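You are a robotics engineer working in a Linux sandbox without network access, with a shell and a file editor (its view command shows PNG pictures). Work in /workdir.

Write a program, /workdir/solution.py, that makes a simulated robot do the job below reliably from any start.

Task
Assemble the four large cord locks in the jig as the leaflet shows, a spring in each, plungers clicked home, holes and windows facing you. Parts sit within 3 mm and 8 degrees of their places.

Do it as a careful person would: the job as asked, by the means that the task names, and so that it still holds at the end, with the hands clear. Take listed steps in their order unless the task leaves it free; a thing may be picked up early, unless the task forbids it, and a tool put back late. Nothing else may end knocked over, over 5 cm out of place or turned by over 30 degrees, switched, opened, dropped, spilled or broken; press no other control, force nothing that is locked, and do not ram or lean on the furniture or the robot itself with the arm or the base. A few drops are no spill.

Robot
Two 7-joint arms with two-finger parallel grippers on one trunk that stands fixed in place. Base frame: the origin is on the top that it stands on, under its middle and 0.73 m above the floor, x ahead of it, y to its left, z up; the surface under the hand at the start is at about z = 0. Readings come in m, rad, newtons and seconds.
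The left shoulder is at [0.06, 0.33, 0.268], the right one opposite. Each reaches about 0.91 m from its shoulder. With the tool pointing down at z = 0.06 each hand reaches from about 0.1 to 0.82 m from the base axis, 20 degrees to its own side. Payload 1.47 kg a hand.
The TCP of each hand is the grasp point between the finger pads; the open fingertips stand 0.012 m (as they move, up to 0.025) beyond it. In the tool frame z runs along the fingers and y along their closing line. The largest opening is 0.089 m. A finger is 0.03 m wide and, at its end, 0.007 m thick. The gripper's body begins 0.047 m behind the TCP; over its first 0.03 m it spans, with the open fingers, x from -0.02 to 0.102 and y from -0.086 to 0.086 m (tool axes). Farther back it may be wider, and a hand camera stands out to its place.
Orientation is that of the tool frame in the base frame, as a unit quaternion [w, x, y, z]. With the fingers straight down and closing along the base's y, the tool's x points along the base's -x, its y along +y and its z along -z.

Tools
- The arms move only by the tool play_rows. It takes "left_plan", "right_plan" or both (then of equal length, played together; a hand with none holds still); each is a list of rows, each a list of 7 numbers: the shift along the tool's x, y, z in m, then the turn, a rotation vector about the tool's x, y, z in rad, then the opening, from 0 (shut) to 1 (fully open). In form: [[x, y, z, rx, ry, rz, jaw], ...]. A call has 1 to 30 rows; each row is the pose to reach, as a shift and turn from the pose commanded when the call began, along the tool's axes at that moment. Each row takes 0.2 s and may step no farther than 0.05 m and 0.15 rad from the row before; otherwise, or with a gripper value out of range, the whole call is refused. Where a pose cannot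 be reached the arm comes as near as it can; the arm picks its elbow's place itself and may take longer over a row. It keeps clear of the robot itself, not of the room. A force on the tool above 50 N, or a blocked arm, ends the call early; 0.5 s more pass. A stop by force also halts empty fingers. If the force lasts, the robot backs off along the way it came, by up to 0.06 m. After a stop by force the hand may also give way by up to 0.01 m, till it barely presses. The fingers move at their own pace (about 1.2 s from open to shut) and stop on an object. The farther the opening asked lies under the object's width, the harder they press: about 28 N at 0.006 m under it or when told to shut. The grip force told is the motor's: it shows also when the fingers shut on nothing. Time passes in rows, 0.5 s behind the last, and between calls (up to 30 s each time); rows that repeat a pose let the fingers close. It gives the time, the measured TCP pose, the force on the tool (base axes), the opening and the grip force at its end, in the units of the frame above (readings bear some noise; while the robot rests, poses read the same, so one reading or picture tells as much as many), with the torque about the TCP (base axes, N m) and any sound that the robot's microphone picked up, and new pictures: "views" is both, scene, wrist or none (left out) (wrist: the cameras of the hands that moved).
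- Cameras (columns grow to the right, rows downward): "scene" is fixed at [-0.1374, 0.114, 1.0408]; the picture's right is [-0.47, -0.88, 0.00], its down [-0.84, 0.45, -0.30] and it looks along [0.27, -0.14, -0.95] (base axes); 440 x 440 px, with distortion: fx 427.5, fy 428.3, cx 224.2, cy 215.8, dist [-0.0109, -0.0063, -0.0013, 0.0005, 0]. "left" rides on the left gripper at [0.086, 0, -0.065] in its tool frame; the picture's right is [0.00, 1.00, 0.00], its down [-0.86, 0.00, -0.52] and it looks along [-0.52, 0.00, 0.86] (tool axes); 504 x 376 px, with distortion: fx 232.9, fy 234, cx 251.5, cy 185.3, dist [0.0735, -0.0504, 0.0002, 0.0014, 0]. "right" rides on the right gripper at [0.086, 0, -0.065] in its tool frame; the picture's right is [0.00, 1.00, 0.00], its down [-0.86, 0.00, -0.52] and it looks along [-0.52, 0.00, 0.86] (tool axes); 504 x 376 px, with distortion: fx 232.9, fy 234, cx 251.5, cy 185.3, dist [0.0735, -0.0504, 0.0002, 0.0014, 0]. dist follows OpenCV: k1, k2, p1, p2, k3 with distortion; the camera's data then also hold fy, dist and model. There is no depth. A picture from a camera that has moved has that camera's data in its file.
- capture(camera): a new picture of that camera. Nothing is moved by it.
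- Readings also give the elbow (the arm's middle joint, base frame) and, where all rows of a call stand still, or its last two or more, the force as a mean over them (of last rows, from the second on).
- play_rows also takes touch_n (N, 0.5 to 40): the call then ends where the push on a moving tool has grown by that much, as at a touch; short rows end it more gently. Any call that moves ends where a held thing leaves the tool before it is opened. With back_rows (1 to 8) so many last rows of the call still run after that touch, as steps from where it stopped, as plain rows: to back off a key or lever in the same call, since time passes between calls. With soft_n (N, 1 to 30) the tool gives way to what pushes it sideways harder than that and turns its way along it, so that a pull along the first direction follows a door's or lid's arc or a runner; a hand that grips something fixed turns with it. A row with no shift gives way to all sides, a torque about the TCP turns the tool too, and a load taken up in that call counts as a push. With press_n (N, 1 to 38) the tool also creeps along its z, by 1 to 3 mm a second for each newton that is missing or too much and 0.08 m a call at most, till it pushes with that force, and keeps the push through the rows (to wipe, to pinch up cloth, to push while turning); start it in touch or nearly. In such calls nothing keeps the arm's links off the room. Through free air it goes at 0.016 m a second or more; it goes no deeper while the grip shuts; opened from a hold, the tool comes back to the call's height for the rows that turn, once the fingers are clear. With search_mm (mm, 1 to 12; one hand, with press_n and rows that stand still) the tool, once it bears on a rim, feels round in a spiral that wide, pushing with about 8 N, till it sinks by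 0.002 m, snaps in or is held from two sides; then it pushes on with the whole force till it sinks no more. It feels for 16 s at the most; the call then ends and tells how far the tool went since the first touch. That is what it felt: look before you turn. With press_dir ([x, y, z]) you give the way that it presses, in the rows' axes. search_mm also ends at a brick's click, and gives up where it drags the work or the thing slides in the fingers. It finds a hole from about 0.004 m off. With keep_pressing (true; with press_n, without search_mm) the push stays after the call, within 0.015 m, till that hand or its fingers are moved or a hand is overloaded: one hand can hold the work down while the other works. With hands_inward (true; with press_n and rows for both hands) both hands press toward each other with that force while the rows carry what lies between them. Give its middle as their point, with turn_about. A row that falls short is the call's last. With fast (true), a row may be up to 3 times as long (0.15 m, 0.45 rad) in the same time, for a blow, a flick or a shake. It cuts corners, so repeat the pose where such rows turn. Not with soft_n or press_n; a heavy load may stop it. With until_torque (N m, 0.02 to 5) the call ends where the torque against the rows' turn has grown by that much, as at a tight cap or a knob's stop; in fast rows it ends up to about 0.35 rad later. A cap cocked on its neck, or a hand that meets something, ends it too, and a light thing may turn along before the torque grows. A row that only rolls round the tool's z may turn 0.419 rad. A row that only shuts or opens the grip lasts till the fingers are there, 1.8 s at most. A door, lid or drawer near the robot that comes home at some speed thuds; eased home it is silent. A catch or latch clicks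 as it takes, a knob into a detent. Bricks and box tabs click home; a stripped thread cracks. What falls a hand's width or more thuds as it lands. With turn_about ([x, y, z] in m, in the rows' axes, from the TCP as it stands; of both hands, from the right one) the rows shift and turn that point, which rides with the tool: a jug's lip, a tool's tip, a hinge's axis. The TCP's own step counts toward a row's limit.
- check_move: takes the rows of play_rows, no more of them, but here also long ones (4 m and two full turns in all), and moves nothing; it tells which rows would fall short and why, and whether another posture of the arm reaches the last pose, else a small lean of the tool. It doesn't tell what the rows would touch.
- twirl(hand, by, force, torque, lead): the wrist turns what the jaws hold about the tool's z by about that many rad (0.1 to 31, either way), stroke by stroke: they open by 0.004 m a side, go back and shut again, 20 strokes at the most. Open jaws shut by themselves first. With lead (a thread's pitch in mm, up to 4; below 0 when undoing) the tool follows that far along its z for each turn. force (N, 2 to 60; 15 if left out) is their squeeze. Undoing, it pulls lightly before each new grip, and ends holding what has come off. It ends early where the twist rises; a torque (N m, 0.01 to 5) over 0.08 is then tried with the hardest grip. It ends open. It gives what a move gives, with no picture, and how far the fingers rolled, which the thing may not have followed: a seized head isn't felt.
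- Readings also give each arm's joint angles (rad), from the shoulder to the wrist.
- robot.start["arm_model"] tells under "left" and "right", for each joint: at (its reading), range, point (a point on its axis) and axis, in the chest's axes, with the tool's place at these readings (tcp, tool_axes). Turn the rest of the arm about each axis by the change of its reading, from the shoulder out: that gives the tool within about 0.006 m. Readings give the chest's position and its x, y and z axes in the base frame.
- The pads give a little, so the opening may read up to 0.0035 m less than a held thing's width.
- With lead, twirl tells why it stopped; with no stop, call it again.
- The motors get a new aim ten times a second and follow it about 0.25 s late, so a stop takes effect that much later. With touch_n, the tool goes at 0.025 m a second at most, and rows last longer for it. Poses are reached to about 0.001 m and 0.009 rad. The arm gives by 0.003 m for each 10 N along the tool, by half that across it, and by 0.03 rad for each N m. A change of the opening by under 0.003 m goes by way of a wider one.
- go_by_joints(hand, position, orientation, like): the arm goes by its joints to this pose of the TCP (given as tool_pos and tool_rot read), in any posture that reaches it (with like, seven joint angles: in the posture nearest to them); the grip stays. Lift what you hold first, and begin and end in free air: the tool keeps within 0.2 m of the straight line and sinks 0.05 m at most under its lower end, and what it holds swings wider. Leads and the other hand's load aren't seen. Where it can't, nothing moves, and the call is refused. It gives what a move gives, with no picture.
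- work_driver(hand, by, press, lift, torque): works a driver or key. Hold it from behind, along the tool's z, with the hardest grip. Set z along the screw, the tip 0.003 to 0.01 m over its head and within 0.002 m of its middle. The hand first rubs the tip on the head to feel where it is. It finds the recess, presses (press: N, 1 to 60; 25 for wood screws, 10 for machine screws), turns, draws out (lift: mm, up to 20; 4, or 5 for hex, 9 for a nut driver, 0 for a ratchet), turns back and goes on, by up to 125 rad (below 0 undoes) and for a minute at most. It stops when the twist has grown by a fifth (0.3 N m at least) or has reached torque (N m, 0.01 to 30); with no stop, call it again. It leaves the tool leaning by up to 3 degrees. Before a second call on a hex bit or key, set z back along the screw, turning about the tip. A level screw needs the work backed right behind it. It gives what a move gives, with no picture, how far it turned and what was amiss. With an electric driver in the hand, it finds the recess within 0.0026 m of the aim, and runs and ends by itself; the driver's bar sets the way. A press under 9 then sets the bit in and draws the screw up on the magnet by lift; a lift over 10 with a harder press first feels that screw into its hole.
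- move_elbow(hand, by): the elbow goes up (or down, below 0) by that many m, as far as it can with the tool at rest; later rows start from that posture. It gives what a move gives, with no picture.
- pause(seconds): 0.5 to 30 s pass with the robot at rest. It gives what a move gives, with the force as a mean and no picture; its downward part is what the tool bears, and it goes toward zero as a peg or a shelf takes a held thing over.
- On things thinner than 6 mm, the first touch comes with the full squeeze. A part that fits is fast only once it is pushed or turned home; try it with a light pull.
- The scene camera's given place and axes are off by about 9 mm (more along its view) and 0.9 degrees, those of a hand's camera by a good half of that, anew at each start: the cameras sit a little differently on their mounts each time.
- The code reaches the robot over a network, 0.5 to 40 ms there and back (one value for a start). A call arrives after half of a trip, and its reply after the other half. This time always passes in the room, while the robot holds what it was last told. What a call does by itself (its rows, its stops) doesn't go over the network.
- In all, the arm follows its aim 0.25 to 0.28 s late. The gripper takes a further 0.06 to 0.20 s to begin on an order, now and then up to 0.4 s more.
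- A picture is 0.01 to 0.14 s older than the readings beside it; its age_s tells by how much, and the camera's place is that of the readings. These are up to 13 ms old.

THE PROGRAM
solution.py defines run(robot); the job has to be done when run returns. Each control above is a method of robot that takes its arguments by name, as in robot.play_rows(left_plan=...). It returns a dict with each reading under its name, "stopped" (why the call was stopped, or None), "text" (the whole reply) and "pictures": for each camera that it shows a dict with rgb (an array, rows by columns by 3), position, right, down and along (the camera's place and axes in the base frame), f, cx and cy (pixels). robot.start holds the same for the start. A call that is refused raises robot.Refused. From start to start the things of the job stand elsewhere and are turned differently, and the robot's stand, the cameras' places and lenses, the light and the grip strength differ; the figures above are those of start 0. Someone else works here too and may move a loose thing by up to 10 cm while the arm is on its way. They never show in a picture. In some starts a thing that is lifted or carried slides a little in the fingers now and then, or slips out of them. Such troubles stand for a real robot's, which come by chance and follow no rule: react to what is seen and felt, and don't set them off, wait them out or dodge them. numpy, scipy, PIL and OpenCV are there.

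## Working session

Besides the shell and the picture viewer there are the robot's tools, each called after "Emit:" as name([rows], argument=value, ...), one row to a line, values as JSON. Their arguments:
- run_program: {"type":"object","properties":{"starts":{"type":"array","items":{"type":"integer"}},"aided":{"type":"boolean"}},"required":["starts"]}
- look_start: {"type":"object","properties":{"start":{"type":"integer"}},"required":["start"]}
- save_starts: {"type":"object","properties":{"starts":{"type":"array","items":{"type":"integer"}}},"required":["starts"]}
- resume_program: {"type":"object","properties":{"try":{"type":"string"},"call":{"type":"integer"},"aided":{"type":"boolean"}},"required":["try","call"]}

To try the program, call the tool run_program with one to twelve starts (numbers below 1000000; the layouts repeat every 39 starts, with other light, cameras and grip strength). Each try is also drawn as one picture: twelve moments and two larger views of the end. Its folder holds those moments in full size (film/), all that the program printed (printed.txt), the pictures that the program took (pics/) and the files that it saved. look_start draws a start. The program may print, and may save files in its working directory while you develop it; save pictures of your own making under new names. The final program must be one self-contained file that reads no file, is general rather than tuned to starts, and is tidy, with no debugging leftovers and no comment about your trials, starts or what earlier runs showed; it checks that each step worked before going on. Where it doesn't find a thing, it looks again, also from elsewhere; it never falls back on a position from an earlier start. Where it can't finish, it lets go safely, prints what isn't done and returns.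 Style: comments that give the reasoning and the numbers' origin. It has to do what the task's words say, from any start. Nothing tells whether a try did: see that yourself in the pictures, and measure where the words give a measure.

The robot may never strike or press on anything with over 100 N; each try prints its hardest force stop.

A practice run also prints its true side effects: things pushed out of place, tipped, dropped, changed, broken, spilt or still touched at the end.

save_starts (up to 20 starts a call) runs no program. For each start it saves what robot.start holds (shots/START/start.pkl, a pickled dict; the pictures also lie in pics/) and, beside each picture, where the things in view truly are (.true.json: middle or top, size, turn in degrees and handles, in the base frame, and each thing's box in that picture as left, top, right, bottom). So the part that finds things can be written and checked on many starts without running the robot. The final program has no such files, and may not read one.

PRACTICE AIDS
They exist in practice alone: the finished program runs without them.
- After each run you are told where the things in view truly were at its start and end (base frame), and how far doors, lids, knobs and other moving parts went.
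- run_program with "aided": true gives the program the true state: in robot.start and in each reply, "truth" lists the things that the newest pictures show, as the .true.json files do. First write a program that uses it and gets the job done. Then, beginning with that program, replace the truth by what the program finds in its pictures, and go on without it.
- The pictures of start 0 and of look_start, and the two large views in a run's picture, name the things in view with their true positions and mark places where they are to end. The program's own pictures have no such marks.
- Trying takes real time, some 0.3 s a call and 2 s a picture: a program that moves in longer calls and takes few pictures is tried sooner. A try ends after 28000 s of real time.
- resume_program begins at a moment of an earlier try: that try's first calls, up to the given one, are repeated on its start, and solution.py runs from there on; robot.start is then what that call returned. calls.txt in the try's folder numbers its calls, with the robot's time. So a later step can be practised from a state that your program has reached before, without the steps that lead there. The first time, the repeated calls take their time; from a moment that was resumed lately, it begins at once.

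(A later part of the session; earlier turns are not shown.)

Emit:
run_program(starts=[54,60,41,43,55,62], aided=true)

```text
start 54: the program ran to its end; ended at 344 s after 168 calls; force stops 0; side effects: none; picture: runs/011_start54/film.png
truly, at the start (base frame, m): large lock shell middle [0.18, 0.403, 0.011], turned 119.0 degrees; large lock shell middle [0.206, 0.315, 0.011], turned -121.0 degrees; lock spring middle [0.207, 0.455, 0.007], turned 124.0 degrees; large lock shell middle [0.088, 0.413, 0.011], turned 140.0 degrees; lock spring middle [0.227, 0.405, 0.007], turned 144.0 degrees; large lock shell middle [0.365, 0.576, 0.011], turned -40.0 degrees; large lock plunger middle [0.317, 0.327, 0.01], turned 112.0 degrees; large lock plunger middle [0.282, 0.152, 0.01], turned -114.0 degrees; large lock plunger middle [0.356, 0.506, 0.01], turned -73.0 degrees; large lock plunger middle [0.182, 0.256, 0.01], turned 26.0 degrees; cord spool middle [0.555, -0.055, 0.038], turned -52.0 degrees; cord spool middle [0.575, 0.1, 0.038], turned -160.0 degrees; cord spool middle [0.615, 0.02, 0.038], turned -104.0 degrees; blue buckle body middle [0.376, -0.093, 0.006], turned -84.0 degrees; yellow buckle body middle [0.294, -0.02, 0.006], turned -104.0 degrees; black buckle body middle [0.294, -0.092, 0.007], turned -82.0 degrees
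truly, at the end (base frame, m): large lock shell middle [0.264, 0.445, 0.026], turned 90.0 degrees; lock spring middle [0.2, 0.149, 0.007], turned 53.0 degrees; large lock shell middle [0.265, 0.396, 0.026], turned -90.0 degrees; lock spring middle [0.207, 0.455, 0.007], turned 124.0 degrees; large lock shell middle [0.265, 0.347, 0.026], turned 91.0 degrees; lock spring middle [0.227, 0.405, 0.007], turned 144.0 degrees; large lock shell middle [0.365, 0.576, 0.011], turned -40.0 degrees; large lock plunger middle [0.317, 0.327, 0.01], turned 112.0 degrees; large lock plunger middle [0.282, 0.152, 0.01], turned -114.0 degrees; large lock plunger middle [0.356, 0.506, 0.01], turned -73.0 degrees; large lock plunger middle [0.182, 0.256, 0.01], turned 26.0 degrees; spring block middle [0.36, 0.37, 0.006], turned -90.0 degrees; cord lock leaflet middle [0.522, 0.371, 0.133], turned -90.0 degrees; buckle leaflet middle [0.554, -0.33, 0.133], turned -90.0 degrees
 110. ] [156.1   0.2] o 0.0888 F [-0.2, -0.2, -0.2] 
     #52  
147 [363+3.3] seat_shell/fetch/find/look_somewhere_new/travel/move t289 l 12 [174.8 456.9 109.8] [109.7   0.2] o 0.0888 F [-0.4, 0.4, 0.2] 
     #53  
     spot steel spring [0.207 0.455 0.007]
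     spot steel spring [0.227 0.405 0.007]
149 [366+4.7] seat_shell/fetch/find/look_somewhere_new/travel/move t294 l 21 [163.6  28.2 107.7] [125.4   0.1] o 0.0888 F [-1.1, 0.0, 0.1] 
     #54  
     spot steel spring [0.229 0.08  0.007]
151 [371+3.4] seat_shell/fetch/find/look_somewhere_new/travel/move t298 l 18 [153.8 527.3 109. ] [125.7   0.1] o 0.0888 F [-0.5, 0.5, -0.1] 
152 [375+4.5] seat_shell/fetch/find/look_somewhere_new/travel/move t302 l 17 [-17.  717.5 110.1] [162.9   0. ] o 0.0888 F [0.3, 0.1, 0.4] 
     #55  
154 [379+3.2] seat_shell/fetch/find/look_somewhere_new/travel/move t306 l 16 [264.9 359.8 110.2] [-106.8   -0.3] o 0.0888 F [0.3, 0.3, -0.1] 
155 [383+5.3] seat_shell/fetch/find/look_somewhere_new/travel/move t310 l 16 [400.9 128.7 108.1] [-103.9   -0.4] o 0.0888 F [0.7, 0.4, 0.4] 
     #56  
     spot beige plunger [0.282 0.152 0.01 ]
157 [388+6.0] seat_shell/fetch/find/look_somewhere_new/travel/move t316 l 26 [254.4 674.7 109.7] [-147.5   -0.1] o 0.0888 F [-0.5, 0.1, -0.2] 
     #57  
     spot beige shell [0.365 0.576 0.011]
159 [395+4.1] seat_shell/fetch/find/look_somewhere_new/travel/move t320 l 16 [-21.  479.4 109.9] [-179.3   -0. ] o 0.0888 F [0.0, 0.2, -0.1] 
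     #58  
161 [399+2.4] seat_shell/fetch/find/look_somewhere_new/travel/move t324 l 16 [228.7 219.  107.9] [-179.5   -0. ] o 0.0888 F [0.2, -1.2, 0.4] 
162 [402+4.5] seat_shell/fetch/find/look_somewhere_new/travel/move t327 l 15 [387.5  -6.2 108.6] [105.8   0.2] o 0.0888 F [0.0, 0.2, -0.6] 
     #59  
164 [407+5.7] seat_shell/fetch/find/look_somewhere_new/travel/move t333 l 23 [-15.2 179.6 108.1] [169.3   0. ] o 0.0888 F [-0.6, 0.0, -0.1] 
     #60  
166 [413+5.8] seat_shell/fetch/find/look_somewhere_new/travel/move t340 l 30 [385.6 768.8 110.9] [-110.    -0.3] o 0.0888 F [0.0, -1.3, 0.8] 
     #61  
168 [419+3.1] seat_shell/fetch/find/look_somewhere_new/travel/move t344 l 15 [174.7 458.1 109.6] [-160.1   -0.2] o 0.0888 F [0.5, -0.2, 1.2] 
     #62  
     spot steel spring [0.207 0.455 0.007]
     spot steel spring [0.227 0.405 0.007]
setback: no beige shell is to be seen
setback: no beige shell is to be seen
setback: no beige shell is to be seen
setback: no beige shell is to be seen
setback: no beige shell is to be seen

start 60: the program ran to its end; ended at 543 s after 258 calls; force stops 0; side effects: none; picture: runs/011_start60/film.png
truly, at the start (base frame, m): large lock shell middle [0.326, 0.422, 0.011], turned -18.0 degrees; lock spring middle [0.302, 0.293, 0.003], turned -137.0 degrees; large lock shell middle [0.279, 0.517, 0.011], turned -37.0 degrees; large lock shell middle [0.25, 0.586, 0.011], turned 169.0 degrees; lock spring middle [0.297, 0.084, 0.007], turned 92.0 degrees; large lock shell middle [0.413, 0.623, 0.011], turned -140.0 degrees; lock spring middle [0.317, 0.135, 0.007], turned 10.0 degrees; large lock plunger middle [0.194, 0.384, 0.01], turned 94.0 degrees; large lock plunger middle [0.402, 0.307, 0.01], turned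 32.0 degrees; large lock plunger middle [0.203, 0.312, 0.01], turned 77.0 degrees; large lock plunger middle [0.219, 0.144, 0.01], turned 63.0 degrees; cord spool middle [0.575, 0.05, 0.038], turned -160.0 degrees; yellow buckle body middle [0.294, -0.07, 0.006], turned -104.0 degrees; cord spool middle [0.555, -0.105, 0.038], turned -52.0 degrees; blue buckle body middle [0.376, -0.143, 0.006], turned -84.0 degrees; cord spool middle [0.615, -0.03, 0.038], turned -104.0 degrees
truly, at the end (base frame, m): large lock shell middle [0.265, 0.393, 0.026], turned -90.0 degrees; lock spring middle [0.265, 0.245, 0.038], turned -88.0 degrees; large lock shell middle [0.265, 0.344, 0.026], turned -92.0 degrees; large lock shell middle [0.264, 0.295, 0.026], turned 90.0 degrees; large lock shell middle [0.265, 0.245, 0.026], turned 90.0 degrees; large lock plunger middle [0.264, 0.295, 0.037], turned 90.0 degrees; large lock plunger middle [0.402, 0.307, 0.01], turned 32.0 degrees; large lock plunger middle [0.265, 0.394, 0.037], turned 90.0 degrees; large lock plunger middle [0.264, 0.343, 0.04], turned 90.0 degrees; spring block middle [0.36, 0.32, 0.006], turned -90.0 degrees; cord lock leaflet middle [0.554, 0.32, 0.133], turned -90.0 degrees; buckle leaflet middle [0.554, -0.38, 0.133], turned -90.0 degrees; stock carton middle [0.585, 0.603, 0.147], turned -85.0 degrees; stock carton middle [0.585, 0.603, 0.063], turned -93.0 degrees; stock carton middle [0.585, 0.597, 0.021], turned -88.0 degrees
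.0888 F [0.6, 0.7, -0.2] 
     #86  
235 [614+3.7] click_plunger/fetch/find/look_somewhere_new/travel/move t486 l 18 [314.5 465.2 111.4] [-140.6    0. ] o 0.0888 F [-0.2, 0.8, 0.1] 
236 [618+4.9] click_plunger/fetch/find/look_somewhere_new/travel/move t490 l 18 [188.7 703.2 111.8] [-93.1  -0.2] o 0.0888 F [-0.6, -0.1, 0.7] 
     #87  
238 [623+3.9] click_plunger/fetch/find/look_somewhere_new/travel/move t493 l 13 [-20.9 641.8 111.9] [-149.1   -0. ] o 0.0888 F [0.1, 0.2, -0.4] 
     #88  
240 [627+3.5] click_plunger/fetch/find/look_somewhere_new/travel/move t497 l 17 [268.5 235.8 109.5] [-173.3   -0.1] o 0.0888 F [-0.2, -1.1, 0.3] 
241 [631+4.6] click_plunger/fetch/find/look_somewhere_new/travel/move t501 l 17 [-21.1 179.7 110. ] [169.1  -0.2] o 0.0888 F [-0.7, 0.5, -0.4] 
     #89  
243 [636+3.5] click_plunger/fetch/find/look_somewhere_new/travel/move t505 l 16 [251.3 405.3 110.6] [166.1  -0.1] o 0.0888 F [-0.5, -0.1, -0.7] 
244 [639+4.2] click_plunger/fetch/find/look_somewhere_new/travel/move t509 l 15 [400.  528.2 111.2] [91.5  0.2] o 0.0888 F [0.3, 0.4, -0.4] 
     #90  
246 [644+5.6] click_plunger/fetch/find/look_somewhere_new/travel/move t514 l 21 [-23.8 481.  110.4] [179.8   0. ] o 0.0888 F [-0.2, -0.6, -0.4] 
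     #91  
248 [650+3.8] click_plunger/fetch/find/look_somewhere_new/travel/move t518 l 19 [359.1 334.8 110.8] [141.9   0.2] o 0.0888 F [-0.2, 0.1, -1.4] 
249 [653+4.2] click_plunger/fetch/find/look_somewhere_new/travel/move t522 l 18 [112.6 -59.8 108.6] [114.9   0.1] o 0.0888 F [0.4, -0.5, 0.1] 
     #92  
251 [658+4.4] click_plunger/fetch/find/look_somewhere_new/travel/move t526 l 17 [429.2  42.8 110.1] [24.   0.1] o 0.0888 F [0.3, 0.4, -0.5] 
     #93  
253 [663+4.0] click_plunger/fetch/find/look_somewhere_new/travel/move t529 l 13 [174.  206.5 110.5] [15.3  0. ] o 0.0888 F [0.4, -0.4, 0.0] 
     #94  
255 [667+3.0] click_plunger/fetch/find/look_somewhere_new/travel/move t534 l 22 [357.4 654.6 111.8] [155.3   0. ] o 0.0888 F [0.4, 0.6, 0.3] 
256 [670+4.1] click_plunger/fetch/find/look_somewhere_new/travel/move t539 l 22 [374.5 677.9 111.9] [-70.9  -0.3] o 0.0888 F [0.1, 0.7, -0.1] 
     #95  
258 [675+3.2] click_plunger/fetch/find/look_somewhere_new/travel/move t543 l 13 [171.8 457.6 111.7] [-26.   -0.2] o 0.0888 F [0.1, -0.1, -0.1] 
     #96  
setback: no beige plunger is to be seen
setback: no beige plunger is to be seen
setback: no beige plunger is to be seen
setback: no beige plunger is to be seen
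setback: no beige plunger is to be seen

start 41: the program ran to its end; ended at 486 s after 263 calls; force stops 0; side effects: none; picture: runs/011_start41/film.png
truly, at the start (base frame, m): large lock shell middle [0.293, 0.426, 0.011], turned -126.0 degrees; lock spring middle [0.381, 0.028, 0.007], turned -29.0 degrees; large lock shell middle [0.175, 0.318, 0.011], turned 93.0 degrees; lock spring middle [0.275, 0.033, 0.007], turned -46.0 degrees; large lock shell middle [0.269, 0.079, 0.011], turned -98.0 degrees; lock spring middle [0.419, 0.288, 0.007], turned -13.0 degrees; large lock shell middle [0.159, 0.199, 0.011], turned -155.0 degrees; lock spring middle [0.259, -0.035, 0.007], turned -127.0 degrees; large lock plunger middle [0.443, -0.03, 0.01], turned -43.0 degrees; large lock plunger middle [0.275, -0.004, 0.01], turned -163.0 degrees; large lock plunger middle [0.355, 0.16, 0.01], turned 65.0 degrees; large lock plunger middle [0.226, 0.003, 0.01], turned 58.0 degrees; cord lock leaflet middle [0.604, 0.12, 0.133], turned -90.0 degrees; spring block middle [0.41, 0.12, 0.006], turned -90.0 degrees; cord spool middle [0.625, -0.15, 0.038], turned -160.0 degrees; stock carton middle [0.635, 0.403, 0.147], turned -85.0 degrees
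truly, at the end (base frame, m): large lock shell middle [0.314, 0.096, 0.027], turned 91.0 degrees; large lock shell middle [0.314, 0.046, 0.026], turned 90.0 degrees; large lock shell middle [0.315, 0.196, 0.026], turned -89.0 degrees; large lock shell middle [0.315, 0.146, 0.026], turned -89.0 degrees; large lock plunger middle [0.314, 0.096, 0.037], turned 89.0 degrees; large lock plunger middle [0.317, 0.147, 0.041], turned -70.0 degrees; large lock plunger middle [0.315, 0.196, 0.037], turned 90.0 degrees; large lock plunger middle [0.314, 0.046, 0.037], turned 90.0 degrees; red buckle body middle [0.253, -0.342, 0.006], turned -80.0 degrees; black buckle body middle [0.344, -0.342, 0.007], turned -82.0 degrees; buckle leaflet middle [0.604, -0.58, 0.133], turned -90.0 degrees; blue buckle body middle [0.426, -0.343, 0.006], turned -84.0 degrees; stock carton middle [0.635, 0.403, 0.147], turned -85.0 degrees; green buckle body middle [0.263, -0.267, 0.006], turned -95.0 degrees; stock carton middle [0.635, 0.397, 0.105], turned -89.0 degrees
opped': 'stopped in row 2 (left hand): the force on the tool changed by as much as was asked; the c', 'heard': 'snap'}
246 [586+2.1] click_plunger/let_go/set_jaw t452 l 1 [314.3  96.5  63.9] [179.9   0.1] o 0.0223 F [-0.5, -1.0, -0.7] 
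247 [588+2.5] click_plunger/look_at_nest/straight t454 l 6 [314.6  96.   79.9] [179.9   0.1] o 0.0365 F [1.0, 0.6, -0.5] 
     #78 shell [0.314, 0.096, 0.027] y91 t2; spring [0.314, 0.096, 0.024] y-107 t2; plunger [0.314, 0.096, 0.037] y89 t2 
249 [591+5.8] click_plunger/fetch/inspect/travel/move t459 l 22 [194.5   3.   58.8] [-179.8   37.6] o 0.0446 F [0.0, 0.3, -0.1] 
     #79 plunger [0.226, 0.003, 0.01] y58 t0 
     spot beige plunger [0.226 0.003 0.01 ]
251 [597+5.2] click_plunger/fetch/inspect/travel/move t464 l 20 [199.2  19.   57.5] [148.   37.8] o 0.0446 F [0.0, 0.0, 0.0] 
     #80 plunger [0.226, 0.003, 0.01] y58 t0 
     spot beige plunger [0.226 0.003 0.01 ]
253 [603+5.4] click_plunger/fetch/pick/travel/move t468 l 21 [224.9   3.2  55.3] [148.1  -0. ] o 0.0224 F [0.3, 0.0, -0.8] 
     #81 plunger [0.226, 0.003, 0.01] y58 t0 
254 [608+1.5] click_plunger/fetch/pick/close_on/straight t470 l 4 [224.2   1.9  36.8] [148.1  -0. ] o 0.0224 F [0.3, 0.3, -0.4] 
255 [610+2.1] click_plunger/fetch/pick/close_on/set_jaw t471 l 1 [224.2   1.8  36.7] [148.1  -0. ] o 0.0142 F [0.1, 0.8, 0.4] 
257 [612+7.4] click_plunger/bring_over/travel/move t476 l 21 [313.6  45.9  76.2] [-179.9   -0.1] o 0.0142 F [0.5, 0.1, 0.4] 
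     #82 shell [0.315, 0.046, 0.026] y90 t0 tool[ 0.1  0.  50.2]; spring [0.315, 0.045, 0.024] y-75 t0 tool[ 0.1  1.  52.2]; plunger [0.315, 0.046, 0.049] y90 t0 tool[ 0.1  0.1 27.2] held[-0.1 -0.  26.6]
     yaw in hand 0.0 -> -0.1
258 [620+1.3] click_plunger/straight t477 l 2 [313.1  46.4  67.3] [-180.    -0.1] o 0.0142 F [0.0, -0.7, 0.3] 
259 [621+2.1] click_plunger/straight t478 l 2 [313.4  45.7  63.7] [-179.9   -0.1] o 0.0142 F [0.4, -0.9, 1.0] {'stopped': 'stopped in row 2 (left hand): the force on the tool changed by as much as was asked; the c', 'heard': 'snap'}
260 [623+1.4] click_plunger/let_go/set_jaw t479 l 1 [313.4  45.7  63.6] [-179.9   -0.1] o 0.0223 F [0.6, 0.4, 0.1] 
261 [625+2.4] click_plunger/look_at_nest/straight t481 l 6 [314.   46.1  80.1] [-179.9   -0.1] o 0.0364 F [-0.5, 0.3, -0.2] 
     #83 shell [0.314, 0.046, 0.026] y90 t1; spring [0.314, 0.046, 0.024] y-76 t1; plunger [0.314, 0.046, 0.037] y90 t1 
263 [627+3.9] park/move t486 l 21 [283.8 557.  330.7] [90.1  0.1] o 0.0364 F [0.1, 0.8, -1.2]

start 43: the program ran to its end; ended at 293 s after 151 calls; force stops 0; side effects: none; picture: runs/011_start43/film.png
truly, at the start (base frame, m): large lock shell middle [0.243, 0.474, 0.011], turned -110.0 degrees; lock spring middle [0.394, 0.324, 0.007], turned 102.0 degrees; large lock shell middle [0.171, 0.541, 0.011], turned -162.0 degrees; lock spring middle [0.294, 0.235, 0.007], turned 14.0 degrees; large lock shell middle [0.324, 0.73, 0.011], turned 45.0 degrees; large lock shell middle [0.408, 0.6, 0.011], turned -129.0 degrees; lock spring middle [0.274, 0.562, 0.007], turned -52.0 degrees; large lock plunger middle [0.444, 0.291, 0.01], turned -61.0 degrees; large lock plunger middle [0.455, 0.478, 0.01], turned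 69.0 degrees; large lock plunger middle [0.352, 0.116, 0.01], turned -160.0 degrees; large lock plunger middle [0.162, 0.314, 0.01], turned 120.0 degrees; yellow buckle body middle [0.344, 0.03, 0.006], turned -104.0 degrees; black buckle body middle [0.344, -0.042, 0.007], turned -82.0 degrees; blue buckle body middle [0.426, -0.043, 0.006], turned -84.0 degrees; green buckle body middle [0.263, 0.033, 0.006], turned -95.0 degrees; red buckle body middle [0.253, -0.042, 0.006], turned -80.0 degrees
truly, at the end (base frame, m): large lock shell middle [0.315, 0.493, 0.026], turned 90.0 degrees; lock spring middle [0.394, 0.324, 0.007], turned 102.0 degrees; large lock shell middle [0.314, 0.444, 0.026], turned -90.0 degrees; lock spring middle [0.294, 0.235, 0.007], turned 14.0 degrees; large lock shell middle [0.315, 0.393, 0.026], turned 90.0 degrees; lock spring middle [0.413, 0.262, 0.007], turned 62.0 degrees; large lock shell middle [0.408, 0.6, 0.011], turned -129.0 degrees; lock spring middle [0.274, 0.562, 0.007], turned -52.0 degrees; large lock plunger middle [0.444, 0.291, 0.01], turned -61.0 degrees; large lock plunger middle [0.455, 0.478, 0.01], turned 69.0 degrees; large lock plunger middle [0.352, 0.116, 0.01], turned -160.0 degrees; large lock plunger middle [0.162, 0.314, 0.01], turned 120.0 degrees; yellow buckle body middle [0.344, 0.03, 0.006], turned -104.0 degrees; cord spool middle [0.625, 0.15, 0.038], turned -160.0 degrees; green buckle body middle [0.263, 0.033, 0.006], turned -95.0 degrees; spring block middle [0.41, 0.42, 0.006], turned -90.0 degrees
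0.3, -0.6] 
131 [315+1.4] seat_shell/fetch/find/look_somewhere_new/travel/move/can_follow right REFUSED ['row 26, 27, 28, 29, 30 (row 26: the arm would meet the other arm; short by 0.006 m and 0.0 rad; another posture of the arm reaches the last pose)']
132 [316+1.3] seat_shell/fetch/find/look_somewhere_new/travel/move/can_follow right REFUSED ['row 26, 27, 28, 29, 30 (row 26: the arm would meet the other arm; short by 0.006 m and 0.0 rad; another posture of the arm reaches the last pose)']
134 [318+4.2] seat_shell/fetch/find/look_somewhere_new/travel/move t248 r 20 [ 401.6 -163.2  236. ] [-86.6  -0.1] o 0.0886 F [0.3, -0.6, -1.0] 
135 [322+5.3] seat_shell/fetch/find/look_somewhere_new/travel/move t252 r 19 [201.9 274.8 110.2] [-86.6  -0.1] o 0.0886 F [-0.6, 0.1, -0.2] 
     #48  
     spot beige plunger [0.162 0.314 0.01 ]
137 [328+4.7] seat_shell/fetch/find/look_somewhere_new/travel/park/move t258 r 25 [ 392.8 -430.5  285.1] [-148.   -0.] o 0.0886 F [0.1, 0.0, -0.2] 
138 [333+4.3] seat_shell/fetch/find/look_somewhere_new/travel/park/move t264 r 25 [ 287.4 -555.   330.3] [120.    0.1] o 0.0886 F [-0.5, -0.4, -0.1] 
140 [337+3.4] seat_shell/fetch/find/look_somewhere_new/travel/move t266 l 11 [300.7 541.3 109.3] [102.9   0.2] o 0.0884 F [-0.2, 0.1, 0.6] 
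     #49  
     spot steel spring [0.274 0.562 0.007]
142 [341+6.3] seat_shell/fetch/find/look_somewhere_new/travel/move t272 l 24 [451.4 812.2 109.3] [-112.5    0.1] o 0.0884 F [0.5, -0.3, 0.4] 
     #50  
144 [347+4.5] seat_shell/fetch/find/look_somewhere_new/travel/move t276 l 17 [ 56.9 800.2 108.7] [-28.    0.1] o 0.0884 F [0.0, 0.2, 0.3] 
     #51  
146 [353+4.9] seat_shell/fetch/find/look_somewhere_new/travel/move t282 l 20 [352.6 259.5 110.4] [-106.4   -0.2] o 0.0884 F [-0.3, -0.8, -0.7] 
147 [358+5.4] seat_shell/fetch/find/look_somewhere_new/travel/move t286 l 20 [ 49.2 159.8 110.5] [-167.    -0.1] o 0.0884 F [0.1, 0.1, 0.0] 
     #52  
149 [364+5.4] seat_shell/fetch/find/look_somewhere_new/travel/move t290 l 18 [308.8  21.8 109.7] [100.6   0. ] o 0.0884 F [-0.5, 0.9, -0.1] 
     #53  
151 [369+3.8] seat_shell/fetch/find/look_somewhere_new/travel/move t293 l 11 [430.9 189.6 110.4] [86.1 -0.2] o 0.0884 F [0.1, -0.6, 0.2] 
     #54  
     spot black plunger [0.352 0.116 0.01 ]
setback: no beige shell is to be seen
setback: no beige shell is to be seen
setback: no beige shell is to be seen
setback: no beige shell is to be seen
setback: no beige shell is to be seen
setback: no beige shell is to be seen

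start 55: the program ran to its end; ended at 473 s after 235 calls; force stops 0; side effects: none; picture: runs/011_start55/film.png
truly, at the start (base frame, m): large lock shell middle [0.131, 0.083, 0.011], turned 60.0 degrees; lock spring middle [0.34, 0.393, 0.007], turned -5.0 degrees; large lock shell middle [0.245, 0.247, 0.011], turned -19.0 degrees; lock spring middle [0.216, 0.038, 0.007], turned 82.0 degrees; large lock shell middle [0.338, 0.296, 0.011], turned -45.0 degrees; lock spring middle [0.307, 0.184, 0.007], turned 45.0 degrees; large lock shell middle [0.21, 0.081, 0.011], turned -27.0 degrees; lock spring middle [0.313, 0.061, 0.007], turned 1.0 degrees; large lock plunger middle [0.382, -0.046, 0.01], turned 109.0 degrees; large lock plunger middle [0.301, 0.118, 0.01], turned 78.0 degrees; large lock plunger middle [0.068, -0.118, 0.01], turned 3.0 degrees; large lock plunger middle [0.231, -0.102, 0.01], turned -17.0 degrees; stock carton middle [0.585, 0.353, 0.147], turned -85.0 degrees; cord lock leaflet middle [0.554, 0.07, 0.133], turned -90.0 degrees; stock carton middle [0.585, 0.347, 0.105], turned -89.0 degrees; stock carton middle [0.585, 0.353, 0.063], turned -93.0 degrees
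truly, at the end (base frame, m): large lock shell middle [0.265, 0.143, 0.026], turned 90.0 degrees; large lock shell middle [0.267, 0.094, 0.027], turned -91.0 degrees; large lock shell middle [0.266, 0.044, 0.026], turned -90.0 degrees; large lock shell middle [0.264, -0.006, 0.026], turned -90.0 degrees; large lock plunger middle [0.265, 0.143, 0.037], turned -90.0 degrees; large lock plunger middle [0.301, 0.118, 0.01], turned 78.0 degrees; large lock plunger middle [0.068, -0.118, 0.01], turned 3.0 degrees; large lock plunger middle [0.231, -0.102, 0.01], turned -17.0 degrees; green buckle body middle [0.213, -0.317, 0.006], turned -95.0 degrees; red buckle body middle [0.203, -0.392, 0.006], turned -80.0 degrees; yellow buckle body middle [0.294, -0.32, 0.006], turned -104.0 degrees; black buckle body middle [0.294, -0.392, 0.007], turned -82.0 degrees; stock carton middle [0.585, 0.353, 0.147], turned -85.0 degrees; stock carton middle [0.585, 0.347, 0.105], turned -89.0 degrees
spot black plunger [ 0.068 -0.118  0.01 ]
216 [554+3.6] click_plunger/fetch/find/look_somewhere_new/travel/move t434 l 11 [186.1 -44.5 108.6] [170.2   0.1] o 0.0882 F [0.3, 0.3, 1.2] 
     #84  
     spot beige plunger [ 0.231 -0.102  0.01 ]
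218 [558+4.5] click_plunger/fetch/find/look_somewhere_new/travel/move t438 l 18 [-18.4 177.  109.3] [-145.7   -0.2] o 0.0882 F [0.2, -0.1, 0.0] 
     #85  
219 [562+0.8] click_plunger/fetch/find/look_somewhere_new/travel/move/can_follow left REFUSED ["row 4, 5, 6, 7, 8, 9, 10, 11, 12, 13, 14, 15, 16, 17, 18, 19, 20, 21, 22 (row 4: the arm would meet the robot's body; short by 0.028 m and 0.017 rad; "]
220 [563+0.7] click_plunger/fetch/find/look_somewhere_new/travel/move/can_follow left REFUSED ["row 4, 5, 6, 7, 8, 9, 10, 11, 12, 13, 14, 15, 16, 17, 18, 19, 20, 21, 22 (row 4: the arm would meet the robot's body; short by 0.028 m and 0.0 rad; an"]
221 [564+0.8] click_plunger/fetch/find/look_somewhere_new/travel/move/can_follow left REFUSED ["row 5, 6, 7, 8, 9, 10, 11, 12, 13, 14, 15, 16, 17, 18, 19, 20, 21, 22, 23, 24, 25, 26, 27, 28, 29, 30 (row 5: the arm would meet the robot's body; sho"]
222 [565+1.4] click_plunger/fetch/find/look_somewhere_new/travel/move/can_follow left REFUSED ["row 4, 5, 6, 7, 8, 9, 10, 11, 12, 13, 14, 15, 16, 17, 18, 19, 20, 21, 22, 23, 24, 25, 26, 27, 28, 29, 30 (row 4: the arm would meet the robot's body; "]
224 [567+5.0] click_plunger/fetch/find/look_somewhere_new/travel/move t444 l 25 [ 342.6 -306.6  108.4] [-139.7   -0.1] o 0.0882 F [-0.3, -0.3, 0.2] 
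     #86  
226 [572+2.8] click_plunger/fetch/find/look_somewhere_new/travel/move t448 l 18 [223.5 221.3 108.9] [-143.4    0.4] o 0.0882 F [-0.1, 0.4, -0.1] 
227 [575+4.4] click_plunger/fetch/find/look_somewhere_new/travel/move t452 l 17 [-23.4 477.9 109.9] [-179.4   -0.1] o 0.0882 F [0.3, 0.3, 0.0] 
     #87  
229 [580+4.9] click_plunger/fetch/find/look_somewhere_new/travel/move t457 l 22 [376.  281.9 109.3] [-127.    -0.2] o 0.0882 F [-0.4, 0.1, 0.3] 
     #88  
231 [585+6.4] click_plunger/fetch/find/look_somewhere_new/travel/move t463 l 27 [228.8 331.3 108.8] [62.5 -0.1] o 0.0882 F [0.1, 0.3, -0.1] 
     #89  
233 [592+3.4] click_plunger/fetch/find/look_somewhere_new/travel/park/move t466 l 14 [284.8 555.4 330.2] [90.  0.] o 0.0882 F [-0.9, 0.3, -1.4] 
235 [596+7.8] click_plunger/fetch/find/look_somewhere_new/travel/move t473 r 27 [ -22.4 -180.7  112.1] [0.5 0. ] o 0.0885 F [0.4, 0.3, 0.4] 
     #90  
setback: no beige plunger is to be seen

start 62: the program ran to its end; ended at 511 s after 273 calls; force stops 0; side effects: none; picture: runs/011_start62/film.png
truly, at the start (base frame, m): large lock shell middle [0.273, 0.455, 0.011], turned -171.0 degrees; large lock shell middle [0.425, 0.602, 0.011], turned 111.0 degrees; lock spring middle [0.254, 0.354, 0.007], turned -114.0 degrees; large lock shell middle [0.22, 0.448, 0.011], turned 95.0 degrees; large lock shell middle [0.457, 0.38, 0.011], turned 84.0 degrees; large lock plunger middle [0.317, 0.179, 0.01], turned -136.0 degrees; large lock plunger middle [0.226, 0.295, 0.01], turned -35.0 degrees; large lock plunger middle [0.368, 0.147, 0.01], turned -169.0 degrees; large lock plunger middle [0.278, 0.211, 0.01], turned 158.0 degrees; yellow buckle body middle [0.344, -0.02, 0.006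], turned -104.0 degrees; stock carton middle [0.635, 0.653, 0.147], turned -85.0 degrees; green buckle body middle [0.263, -0.017, 0.006], turned -95.0 degrees; black buckle body middle [0.344, -0.092, 0.007], turned -82.0 degrees; blue buckle body middle [0.426, -0.093, 0.006], turned -84.0 degrees; spring block middle [0.41, 0.37, 0.006], turned -90.0 degrees; cord lock leaflet middle [0.604, 0.37, 0.133], turned -90.0 degrees
truly, at the end (base frame, m): large lock shell middle [0.314, 0.444, 0.026], turned 90.0 degrees; large lock shell middle [0.315, 0.295, 0.026], turned 90.0 degrees; large lock shell middle [0.315, 0.346, 0.026], turned 90.0 degrees; large lock shell middle [0.315, 0.395, 0.026], turned -91.0 degrees; large lock plunger middle [0.315, 0.444, 0.037], turned -90.0 degrees; large lock plunger middle [0.226, 0.295, 0.01], turned -35.0 degrees; large lock plunger middle [0.368, 0.147, 0.01], turned -169.0 degrees; large lock plunger middle [0.278, 0.211, 0.01], turned 158.0 degrees; spring block middle [0.41, 0.37, 0.006], turned -90.0 degrees; cord lock leaflet middle [0.604, 0.37, 0.133], turned -90.0 degrees; stock carton middle [0.635, 0.647, 0.105], turned -89.0 degrees; stock carton middle [0.635, 0.653, 0.147], turned -85.0 degrees; stock carton middle [0.635, 0.653, 0.063], turned -93.0 degrees; stock carton middle [0.635, 0.647, 0.021], turned -88.0 degrees
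ere_new/travel/move t456 l 14 [124.6 721.3 107.9] [142.4  -0.1] o 0.0887 F [0.3, -1.4, -1.2] 
     #77  
248 [563+3.6] click_plunger/fetch/find/look_somewhere_new/travel/move t460 l 16 [366.4 421.1 109.6] [77.8 -0.3] o 0.0887 F [-0.8, 0.0, 0.3] 
     #78  
250 [567+4.3] click_plunger/fetch/find/look_somewhere_new/travel/move t464 l 16 [429.9  44.  112. ] [158.7  -0. ] o 0.0887 F [0.3, 0.7, 0.4] 
     #79  
252 [572+4.3] click_plunger/fetch/find/look_somewhere_new/travel/move t467 l 14 [215.7 264.6 109.9] [-141.7    0. ] o 0.0887 F [0.3, -0.2, -0.3] 
     #80  
     spot beige plunger [0.226 0.295 0.01 ]
     spot beige plunger [0.278 0.211 0.01 ]
254 [577+4.4] click_plunger/fetch/find/look_somewhere_new/travel/move t471 l 15 [182.5 -43.2 111.7] [-100.4    0.2] o 0.0887 F [0.9, 0.0, 0.7] 
     #81  
256 [581+4.3] click_plunger/fetch/find/look_somewhere_new/travel/move t475 l 15 [447.8 258.5 111.1] [-128.9    0.3] o 0.0887 F [-0.2, 0.1, -0.5] 
     #82  
258 [586+5.1] click_plunger/fetch/find/look_somewhere_new/travel/move t479 l 20 [ 47.2 161.9 111.6] [-167.1    0.3] o 0.0887 F [0.3, -0.4, 0.2] 
     #83  
260 [591+4.1] click_plunger/fetch/find/look_somewhere_new/travel/move t483 l 18 [350.4 411.4 110. ] [-84.7   0.5] o 0.0887 F [0.6, -1.1, 0.1] 
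261 [595+4.6] click_plunger/fetch/find/look_somewhere_new/travel/move t487 l 17 [ 54.8 726.4 107.7] [-27.8   0.2] o 0.0887 F [0.2, 0.1, 0.4] 
     #84  
263 [600+3.3] click_plunger/fetch/find/look_somewhere_new/travel/move t490 l 11 [ 45.3 501.1 108.8] [-23.7   0.2] o 0.0887 F [0.5, 0.3, 0.2] 
     #85  
265 [604+6.7] click_plunger/fetch/find/look_somewhere_new/travel/move t497 l 30 [459.6 -37.  112.5] [-70.9   0.4] o 0.0887 F [-0.8, -0.8, -0.1] 
     #86  
267 [611+3.0] click_plunger/fetch/find/look_somewhere_new/travel/move t499 l 10 [305.1  22.9 111.8] [-79.7   0.2] o 0.0887 F [-0.9, -1.0, 0.0] 
     #87  
269 [614+5.7] click_plunger/fetch/find/look_somewhere_new/travel/move t505 l 26 [321.1 721.5 107.1] [27.8 -0.2] o 0.0887 F [0.2, -0.2, -0.4] 
     #88  
271 [620+3.0] click_plunger/fetch/find/look_somewhere_new/travel/move t508 l 10 [486.1 670.6 108.2] [10.  -0.3] o 0.0887 F [-0.2, 0.4, 0.6] 
     #89  
273 [624+3.4] click_plunger/fetch/find/look_somewhere_new/travel/move t511 l 11 [299.2 543.3 108.7] [13.  -0.1] o 0.0887 F [-0.2, 0.4, 0.4] 
     #90  
setback: no beige plunger is to be seen
setback: no beige plunger is to be seen
setback: no beige plunger is to be seen
setback: no beige plunger is to be seen
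```

```bash
cd /workdir; for s in 41 60 43 54 55 62; do echo == $s; grep -v "look_somewhere\|spot\|REFUSED" runs/011_start$s/printed.txt | grep -i "yaw in hand\|held\[\|setback\|stopped\|heard" | sed 's/.*\(plunger\|shell\|spring\) \(\[[^;]*held\)/\1 \2/' | cut -c1-220 | grep -v "no beige" | head -70; done | cut -c1-200 | head -150
```

```text
== 41
shell [0.316, 0.195, 0.041] y-89 t0 tool[ 3.6  0.1 19.9] held[ 2.8 -0.  20.4]
     yaw in hand -10.0 -> -8.8
shell [0.181, 0.126, 0.07] y-155 t0 tool[ 5.2  0.6 19.3] held[ 5.3  0.  19.4]
45 [96+5.3] seat_shell/fetch/set_down/straight t80 l 13 [174.3 140.2  31. ] [114.9  14.9] o 0.0267 F [0.4, -0.4, 1.0] {'stopped': 'stopped in row 13 (left hand): the force on the tool changed by as mu
shell [0.315, 0.145, 0.042] y-90 t0 tool[ 0.4  0.5 20.5] held[ 0.7  0.  20.7]
     yaw in hand 0.0 -> -0.1
shell [0.314, 0.096, 0.042] y90 t0 tool[-1.6 -0.4 20.5] held[-0.3  0.  20.6]
     yaw in hand 0.0 -> -0.2
shell [0.29, 0.381, 0.069] y93 t0 tool[ 6.4 -0.1 20.3] held[ 6.8  0.  20.5]
shell [0.316, 0.045, 0.042] y90 t0 tool[-0.5  0.3 19.6] held[-0.1  0.  20.3]
     yaw in hand 0.0 -> -0.3
shell [0.315, 0.195, 0.026] y-89 t0 tool[ 9.2  0.  48.9] held[ 8.6  0.  25.1]
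shell [0.315, 0.145, 0.026] y-90 t0 tool[-0.4 -0.9 49.1] held[-0.5 -0.  25.6]
spring [0.315, 0.096, 0.05] y-117 t0 tool[-0.6 -0.5 25.2] held[-0.   0.  25.3]
spring [0.316, 0.046, 0.05] y-73 t0 tool[-0.5 -0.1 25.6] held[-0.6 -0.  25.8]
plunger [0.315, 0.195, 0.05] y90 t0 tool[-12.7  -0.2  27.8] held[-12.6   0.   27.4]
     yaw in hand -20.0 -> -20.0
215 [511+2.1] click_plunger/straight t391 l 2 [325.8 199.4  64.7] [-160.1    0. ] o 0.0143 F [-0.1, 0.2, 0.7] {'stopped': 'stopped in row 2 (left hand): the force on the tool changed by as much as was
plunger [0.314, 0.145, 0.05] y-90 t0 tool[-3.7  0.3 28.2] held[-2.6 -0.  27.1]
     yaw in hand 20.0 -> 19.6
230 [545+2.1] click_plunger/straight t420 l 2 [316.8 144.   66.6] [160.4  -0. ] o 0.0147 F [-0.4, 0.3, 1.3] {'stopped': 'stopped in row 2 (left hand): the force on the tool changed by as much as was a
plunger [0.313, 0.096, 0.05] y90 t1 tool[-1.9 -0.4 26.7] held[-0.5 -0.  26.6]
     yaw in hand 0.0 -> 0.1
245 [584+2.4] click_plunger/straight t451 l 2 [314.9  95.7  64.1] [179.9   0.1] o 0.0143 F [0.5, -0.8, 1.9] {'stopped': 'stopped in row 2 (left hand): the force on the tool changed by as much as was a
plunger [0.315, 0.046, 0.049] y90 t0 tool[ 0.1  0.1 27.2] held[-0.1 -0.  26.6]
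     yaw in hand 0.0 -> -0.1
259 [621+2.1] click_plunger/straight t478 l 2 [313.4  45.7  63.7] [-179.9   -0.1] o 0.0142 F [0.4, -0.9, 1.0] {'stopped': 'stopped in row 2 (left hand): the force on the tool changed by as much as was
== 60
shell [0.266, 0.395, 0.041] y-90 t0 tool[ 0.7  0.8 18.3] held[ 0.1 -0.  18.7]
     yaw in hand 30.0 -> 30.0
shell [0.266, 0.345, 0.042] y-90 t0 tool[-0.6  0.  19. ] held[-0.4 -0.  19.7]
     yaw in hand 0.0 -> -0.0
shell [0.264, 0.295, 0.041] y90 t0 tool[ 0.3  0.1 20.6] held[ 0.3 -0.  20.7]
     yaw in hand 0.0 -> -0.1
shell [0.264, 0.245, 0.041] y90 t0 tool[-2.3  0.3 20. ] held[-1.  -0.  20.3]
     yaw in hand 0.0 -> -0.3
61 [171+2.4] seat_shell/straight t134 l 3 [265.5 245.2  49.2] [-179.7    0. ] o 0.0269 F [0.6, 0.1, 1.4] {'stopped': 'stopped in row 3 (left hand): the force on the tool changed by as much as was aske
shell [0.265, 0.394, 0.026] y-90 t0 tool[-10.9  -0.   48.7] held[-11.6   0.   25.5]
setback: the steel spring is no longer in the fingers
spring [0.264, 0.394, 0.049] y65 t0 tool[-0.  -0.3 26. ] held[ 0.6 -0.  25.5]
81 [222+2.5] drop_spring/straight t178 l 3 [263.7 394.   62.5] [180.    0.1] o 0.0065 F [0.3, 0.2, 1.0] {'stopped': 'stopped in row 3 (left hand): the force on the tool changed by as much as was asked
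spring [0.264, 0.343, 0.049] y163 t1 tool[-0.5 -0.2 24.2] held[ 0.1 -0.  24.1]
spring [0.263, 0.295, 0.05] y-47 t0 tool[ 0.7 -0.3 25.3] held[ 0.6  0.  25.7]
105 [296+2.6] drop_spring/straight t227 l 3 [261.3 294.8  62.6] [-179.9    0.1] o 0.0068 F [-0.9, -0.6, 0.0] {'stopped': 'stopped in row 3 (left hand): the force on the tool changed by as much as was 
shell [0.265, 0.245, 0.026] y90 t0 tool[-13.4  -0.5  46.1] held[-12.9   0.   24. ]
122 [338+2.2] drop_spring/straight t258 l 3 [276.4 245.4  62.5] [179.9  -0.2] o 0.0069 F [0.2, 0.5, 0.0] {'stopped': 'stopped in row 3 (left hand): the force on the tool changed by as much as was aske
plunger [0.217, 0.488, 0.069] y47 t0 tool[ 2.5  0.3 27.9] held[ 2.   0.  27.4]
plunger [0.264, 0.394, 0.052] y90 t0 tool[-0.6  0.4 27.2] held[-0.   0.  27.2]
     yaw in hand 0.0 -> 0.1
148 [409+2.1] click_plunger/straight t311 l 2 [264.8 394.1  64.3] [179.9  -0.1] o 0.0145 F [0.1, -0.7, 1.8] {'stopped': 'stopped in row 2 (left hand): the force on the tool changed by as much as was a
plunger [0.265, 0.343, 0.05] y91 t0 tool[ 0.8 -0.1 26.2] held[ 0.9 -0.  26.3]
     yaw in hand 0.0 -> 0.8
160 [438+1.7] click_plunger/straight t334 l 2 [262.8 343.1  64.3] [179.4   0. ] o 0.0142 F [0.5, 0.7, 1.8] {'stopped': 'stopped in row 2 (left hand): the force on the tool changed by as much as was as
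161 [440+1.0] click_plunger/let_go/set_jaw t335 l 1 [262.1 342.2  64.2] [178.9   0. ] o 0.0226 F [0.1, 0.3, 0.2] {'heard': 'pop'}
plunger [0.222, 0.501, 0.07] y94 t0 tool[ 3.  -0.1 25.9] held[ 2.4  0.  26. ]
173 [466+3.1] click_plunger/fetch/set_down/straight t361 l 13 [208.  500.   35.3] [-176.2   15.2] o 0.0143 F [-1.0, -0.4, 1.3] {'stopped': 'stopped in row 13 (left hand): the force on the tool changed
plunger [0.264, 0.295, 0.051] y90 t1 tool[-0.2  0.2 27.6] held[ 0.1 -0.  27.5]
     yaw in hand 0.0 -> 0.1
185 [494+2.4] click_plunger/straight t384 l 2 [264.2 294.5  64.2] [-180.     0.1] o 0.0145 F [-0.1, -0.2, 1.8] {'stopped': 'stopped in row 2 (left hand): the force on the tool changed by as much as wa
== 43
shell [0.318, 0.494, 0.041] y90 t0 tool[ 1.8  1.3 18.8] held[ 0.2 -0.  19.3]
     yaw in hand 0.0 -> 0.2
shell [0.316, 0.444, 0.041] y-90 t0 tool[-0.   0.6 19.3] held[-0.   0.  19.4]
     yaw in hand 0.0 -> 0.1
shell [0.315, 0.394, 0.041] y90 t0 tool[-0.3  1.1 19.9] held[ 0.1  0.  20.2]
     yaw in hand 0.0 -> -0.1
== 54
shell [0.199, 0.538, 0.069] y119 t0 tool[ 4.4 -0.3 19.3] held[ 4.6 -0.  19.4]
25 [59+3.6] seat_shell/fetch/set_down/straight t58 l 13 [186.  530.8  31.2] [-150.9   14.9] o 0.0269 F [-0.2, 0.6, 0.5] {'stopped': 'stopped in row 13 (left hand): the force on the tool changed by as 
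shell [0.265, 0.448, 0.041] y90 t0 tool[-1.2 -1.1 20. ] held[-0.7 -0.  19.9]
     yaw in hand 0.0 -> 0.2
shell [0.259, 0.186, 0.07] y-120 t0 tool[ 7.1 -1.2 18.8] held[ 7.7  0.  19.4]
47 [114+5.4] seat_shell/fetch/set_down/straight t101 l 13 [242.8 191.5  31.6] [158.9  14.9] o 0.0278 F [-0.2, 0.7, 0.4] {'stopped': 'stopped in row 13 (left hand): the force on the tool changed by as 
shell [0.266, 0.397, 0.041] y-90 t0 tool[ 0.7 -1.1 19.6] held[ 0.1 -0.  19.3]
     yaw in hand 0.0 -> 0.1
shell [0.09, 0.576, 0.069] y140 t0 tool[ 8.1  0.4 20.6] held[ 8.4  0.  21. ]
82 [199+6.0] seat_shell/bring_over/travel/move t162 l 29 [222.7 466.   88.7] [-157.9    0.3] o 0.0235 F [0.6, 0.5, -0.7] {'stopped': 'stopped in row 15 (left hand): the held thing left the tool; the c
spring [0.207, 0.455, 0.007] y124 t0 tool[-17.8   4.1  81.7] held[ 1.   0.  19.9]
setback: the left arm was stopped on its way
shell [0.265, 0.347, 0.04] y90 t0 tool[-0.1 -1.2 20.6] held[-0.   0.  20.6]
     yaw in hand 0.0 -> -0.1
== 55
setback: the black shell is not where it was
shell [0.264, 0.144, 0.041] y90 t0 tool[-0.4  1.1 19.3] held[ 0.6  0.  19.6]
     yaw in hand 0.0 -> 0.0
setback: the beige shell is not where it was
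shell [0.266, 0.095, 0.041] y-90 t1 tool[ 0.5  0.6 18.8] held[-0.4  0.  19. ]
     yaw in hand 0.0 -> -0.1
setback: the black shell is not where it was
shell [0.266, 0.044, 0.041] y-90 t0 tool[-0.1  1.4 18.7] held[-0.5 -0.  19.2]
     yaw in hand 0.0 -> -0.0
50 [138+2.5] seat_shell/straight t111 l 3 [265.8  44.2  49.2] [-180.    -0.1] o 0.0268 F [-0.7, -0.3, -0.1] {'stopped': 'stopped in row 3 (left hand): the force on the tool changed by as much as was a
shell [0.265, -0.007, 0.041] y-89 t0 tool[ 1.5  0.7 20.5] held[-0.1 -0.  20.4]
     yaw in hand 50.0 -> 50.9
spring [0.263, 0.143, 0.049] y-179 t0 tool[-1.3  1.  24.9] held[-0.6 -0.  25.2]
spring [0.266, 0.093, 0.049] y82 t0 tool[ 0.4  1.3 25.5] held[ 0.3  0.  25.5]
85 [235+2.3] drop_spring/straight t182 l 3 [265.4  92.9  63. ] [-179.9    0.3] o 0.0066 F [1.2, -1.4, -0.1] {'stopped': 'stopped in row 3 (left hand): the force on the tool changed by as much as was a
spring [0.266, 0.043, 0.049] y15 t0 tool[-0.5  1.5 25.5] held[-0.5  0.  25.8]
97 [267+2.6] drop_spring/straight t205 l 3 [265.6  43.1  62.5] [179.8  -0.3] o 0.0064 F [0.4, 0.6, -0.4] {'stopped': 'stopped in row 3 (left hand): the force on the tool changed by as much as was aske
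shell [0.264, -0.006, 0.026] y-89 t1 tool[-0.2 -0.2 48.3] held[ 0.2 -0.  24.9]
plunger [0.265, 0.143, 0.05] y-91 t0 tool[-0.5  0.8 27.1] held[-0.1  0.  26.4]
     yaw in hand -0.0 -> -0.9
131 [366+2.6] click_plunger/straight t273 l 2 [265.3 143.3  64.1] [-179.3    0.1] o 0.0145 F [0.2, -0.2, 0.7] {'stopped': 'stopped in row 2 (left hand): the force on the tool changed by as much as was
setback: the beige plunger is not where it was
setback: the beige plunger is not where it was
== 62
shell [0.235, 0.511, 0.068] y-171 t0 tool[-10.9   0.5  19.3] held[-11.1  -0.   19.7]
27 [66+4.5] seat_shell/fetch/set_down/straight t67 l 12 [225.8 515.2  30.8] [-21.1   0.1] o 0.0272 F [0.6, 0.1, 0.6] {'stopped': 'stopped in row 12 (left hand): the force on the tool changed by as muc
shell [0.316, 0.446, 0.041] y90 t0 tool[ 0.3 -0.9 19.9] held[-0.4  0.  20.1]
     yaw in hand 0.0 -> -0.0
shell [0.315, 0.396, 0.04] y-90 t0 tool[ 0.  -0.8 18.6] held[-0.1 -0.  18.8]
     yaw in hand 10.0 -> 10.0
shell [0.315, 0.345, 0.041] y90 t0 tool[-0.8 -0.8 19.3] held[-0.5  0.  19.5]
     yaw in hand 0.0 -> -0.2
shell [0.315, 0.295, 0.041] y90 t0 tool[-0.7 -0.1 19.8] held[-0.5 -0.  19.6]
     yaw in hand 0.0 -> -0.3
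spring [0.315, 0.443, 0.049] y-113 t0 tool[-0.9 -0.5 25.1] held[-1.1  0.  25.4]
84 [227+2.3] drop_spring/straight t184 l 3 [317.1 443.7  62.2] [-179.8   -0. ] o 0.0069 F [0.7, -0.8, 0.3] {'stopped': 'stopped in row 3 (left hand): the force on the tool changed by as much as was as
shell [0.315, 0.395, 0.026] y-91 t0 tool[ 0.9 -0.3 47. ] held[ 0.5  0.  24.6]
96 [263+2.7] drop_spring/straight t210 l 3 [314.5 395.1  62.4] [180.   -0.1] o 0.0068 F [1.1, 0.7, 0.9] {'stopped': 'stopped in row 3 (left hand): the force on the tool changed by as much as was asked
spring [0.213, 0.169, 0.063] y149 t0 tool[-0.   0.2 25.2] held[-0.1  0.  25.5]
spring [0.316, 0.348, 0.049] y-101 t1 tool[ 1.  -0.5 24.9] held[-0.1 -0.  25.1]
shell [0.315, 0.296, 0.026] y90 t0 tool[ 1.7  0.8 48.3] held[ 0.9  0.  25. ]
plunger [0.315, 0.444, 0.05] y-90 t0 tool[-0.6 -0.7 27.5] held[-0.3  0.  26.9]
     yaw in hand 0.0 -> 0.4
180 [426+1.5] click_plunger/straight t334 l 2 [315.4 443.5  64.3] [179.8   0.1] o 0.0144 F [-0.1, 0.4, 0.6] {'stopped': 'stopped in row 2 (left hand): the force on the tool changed by as much as was a
setback: the beige plunger is not where it was
setback: the beige plunger is not where it was
```

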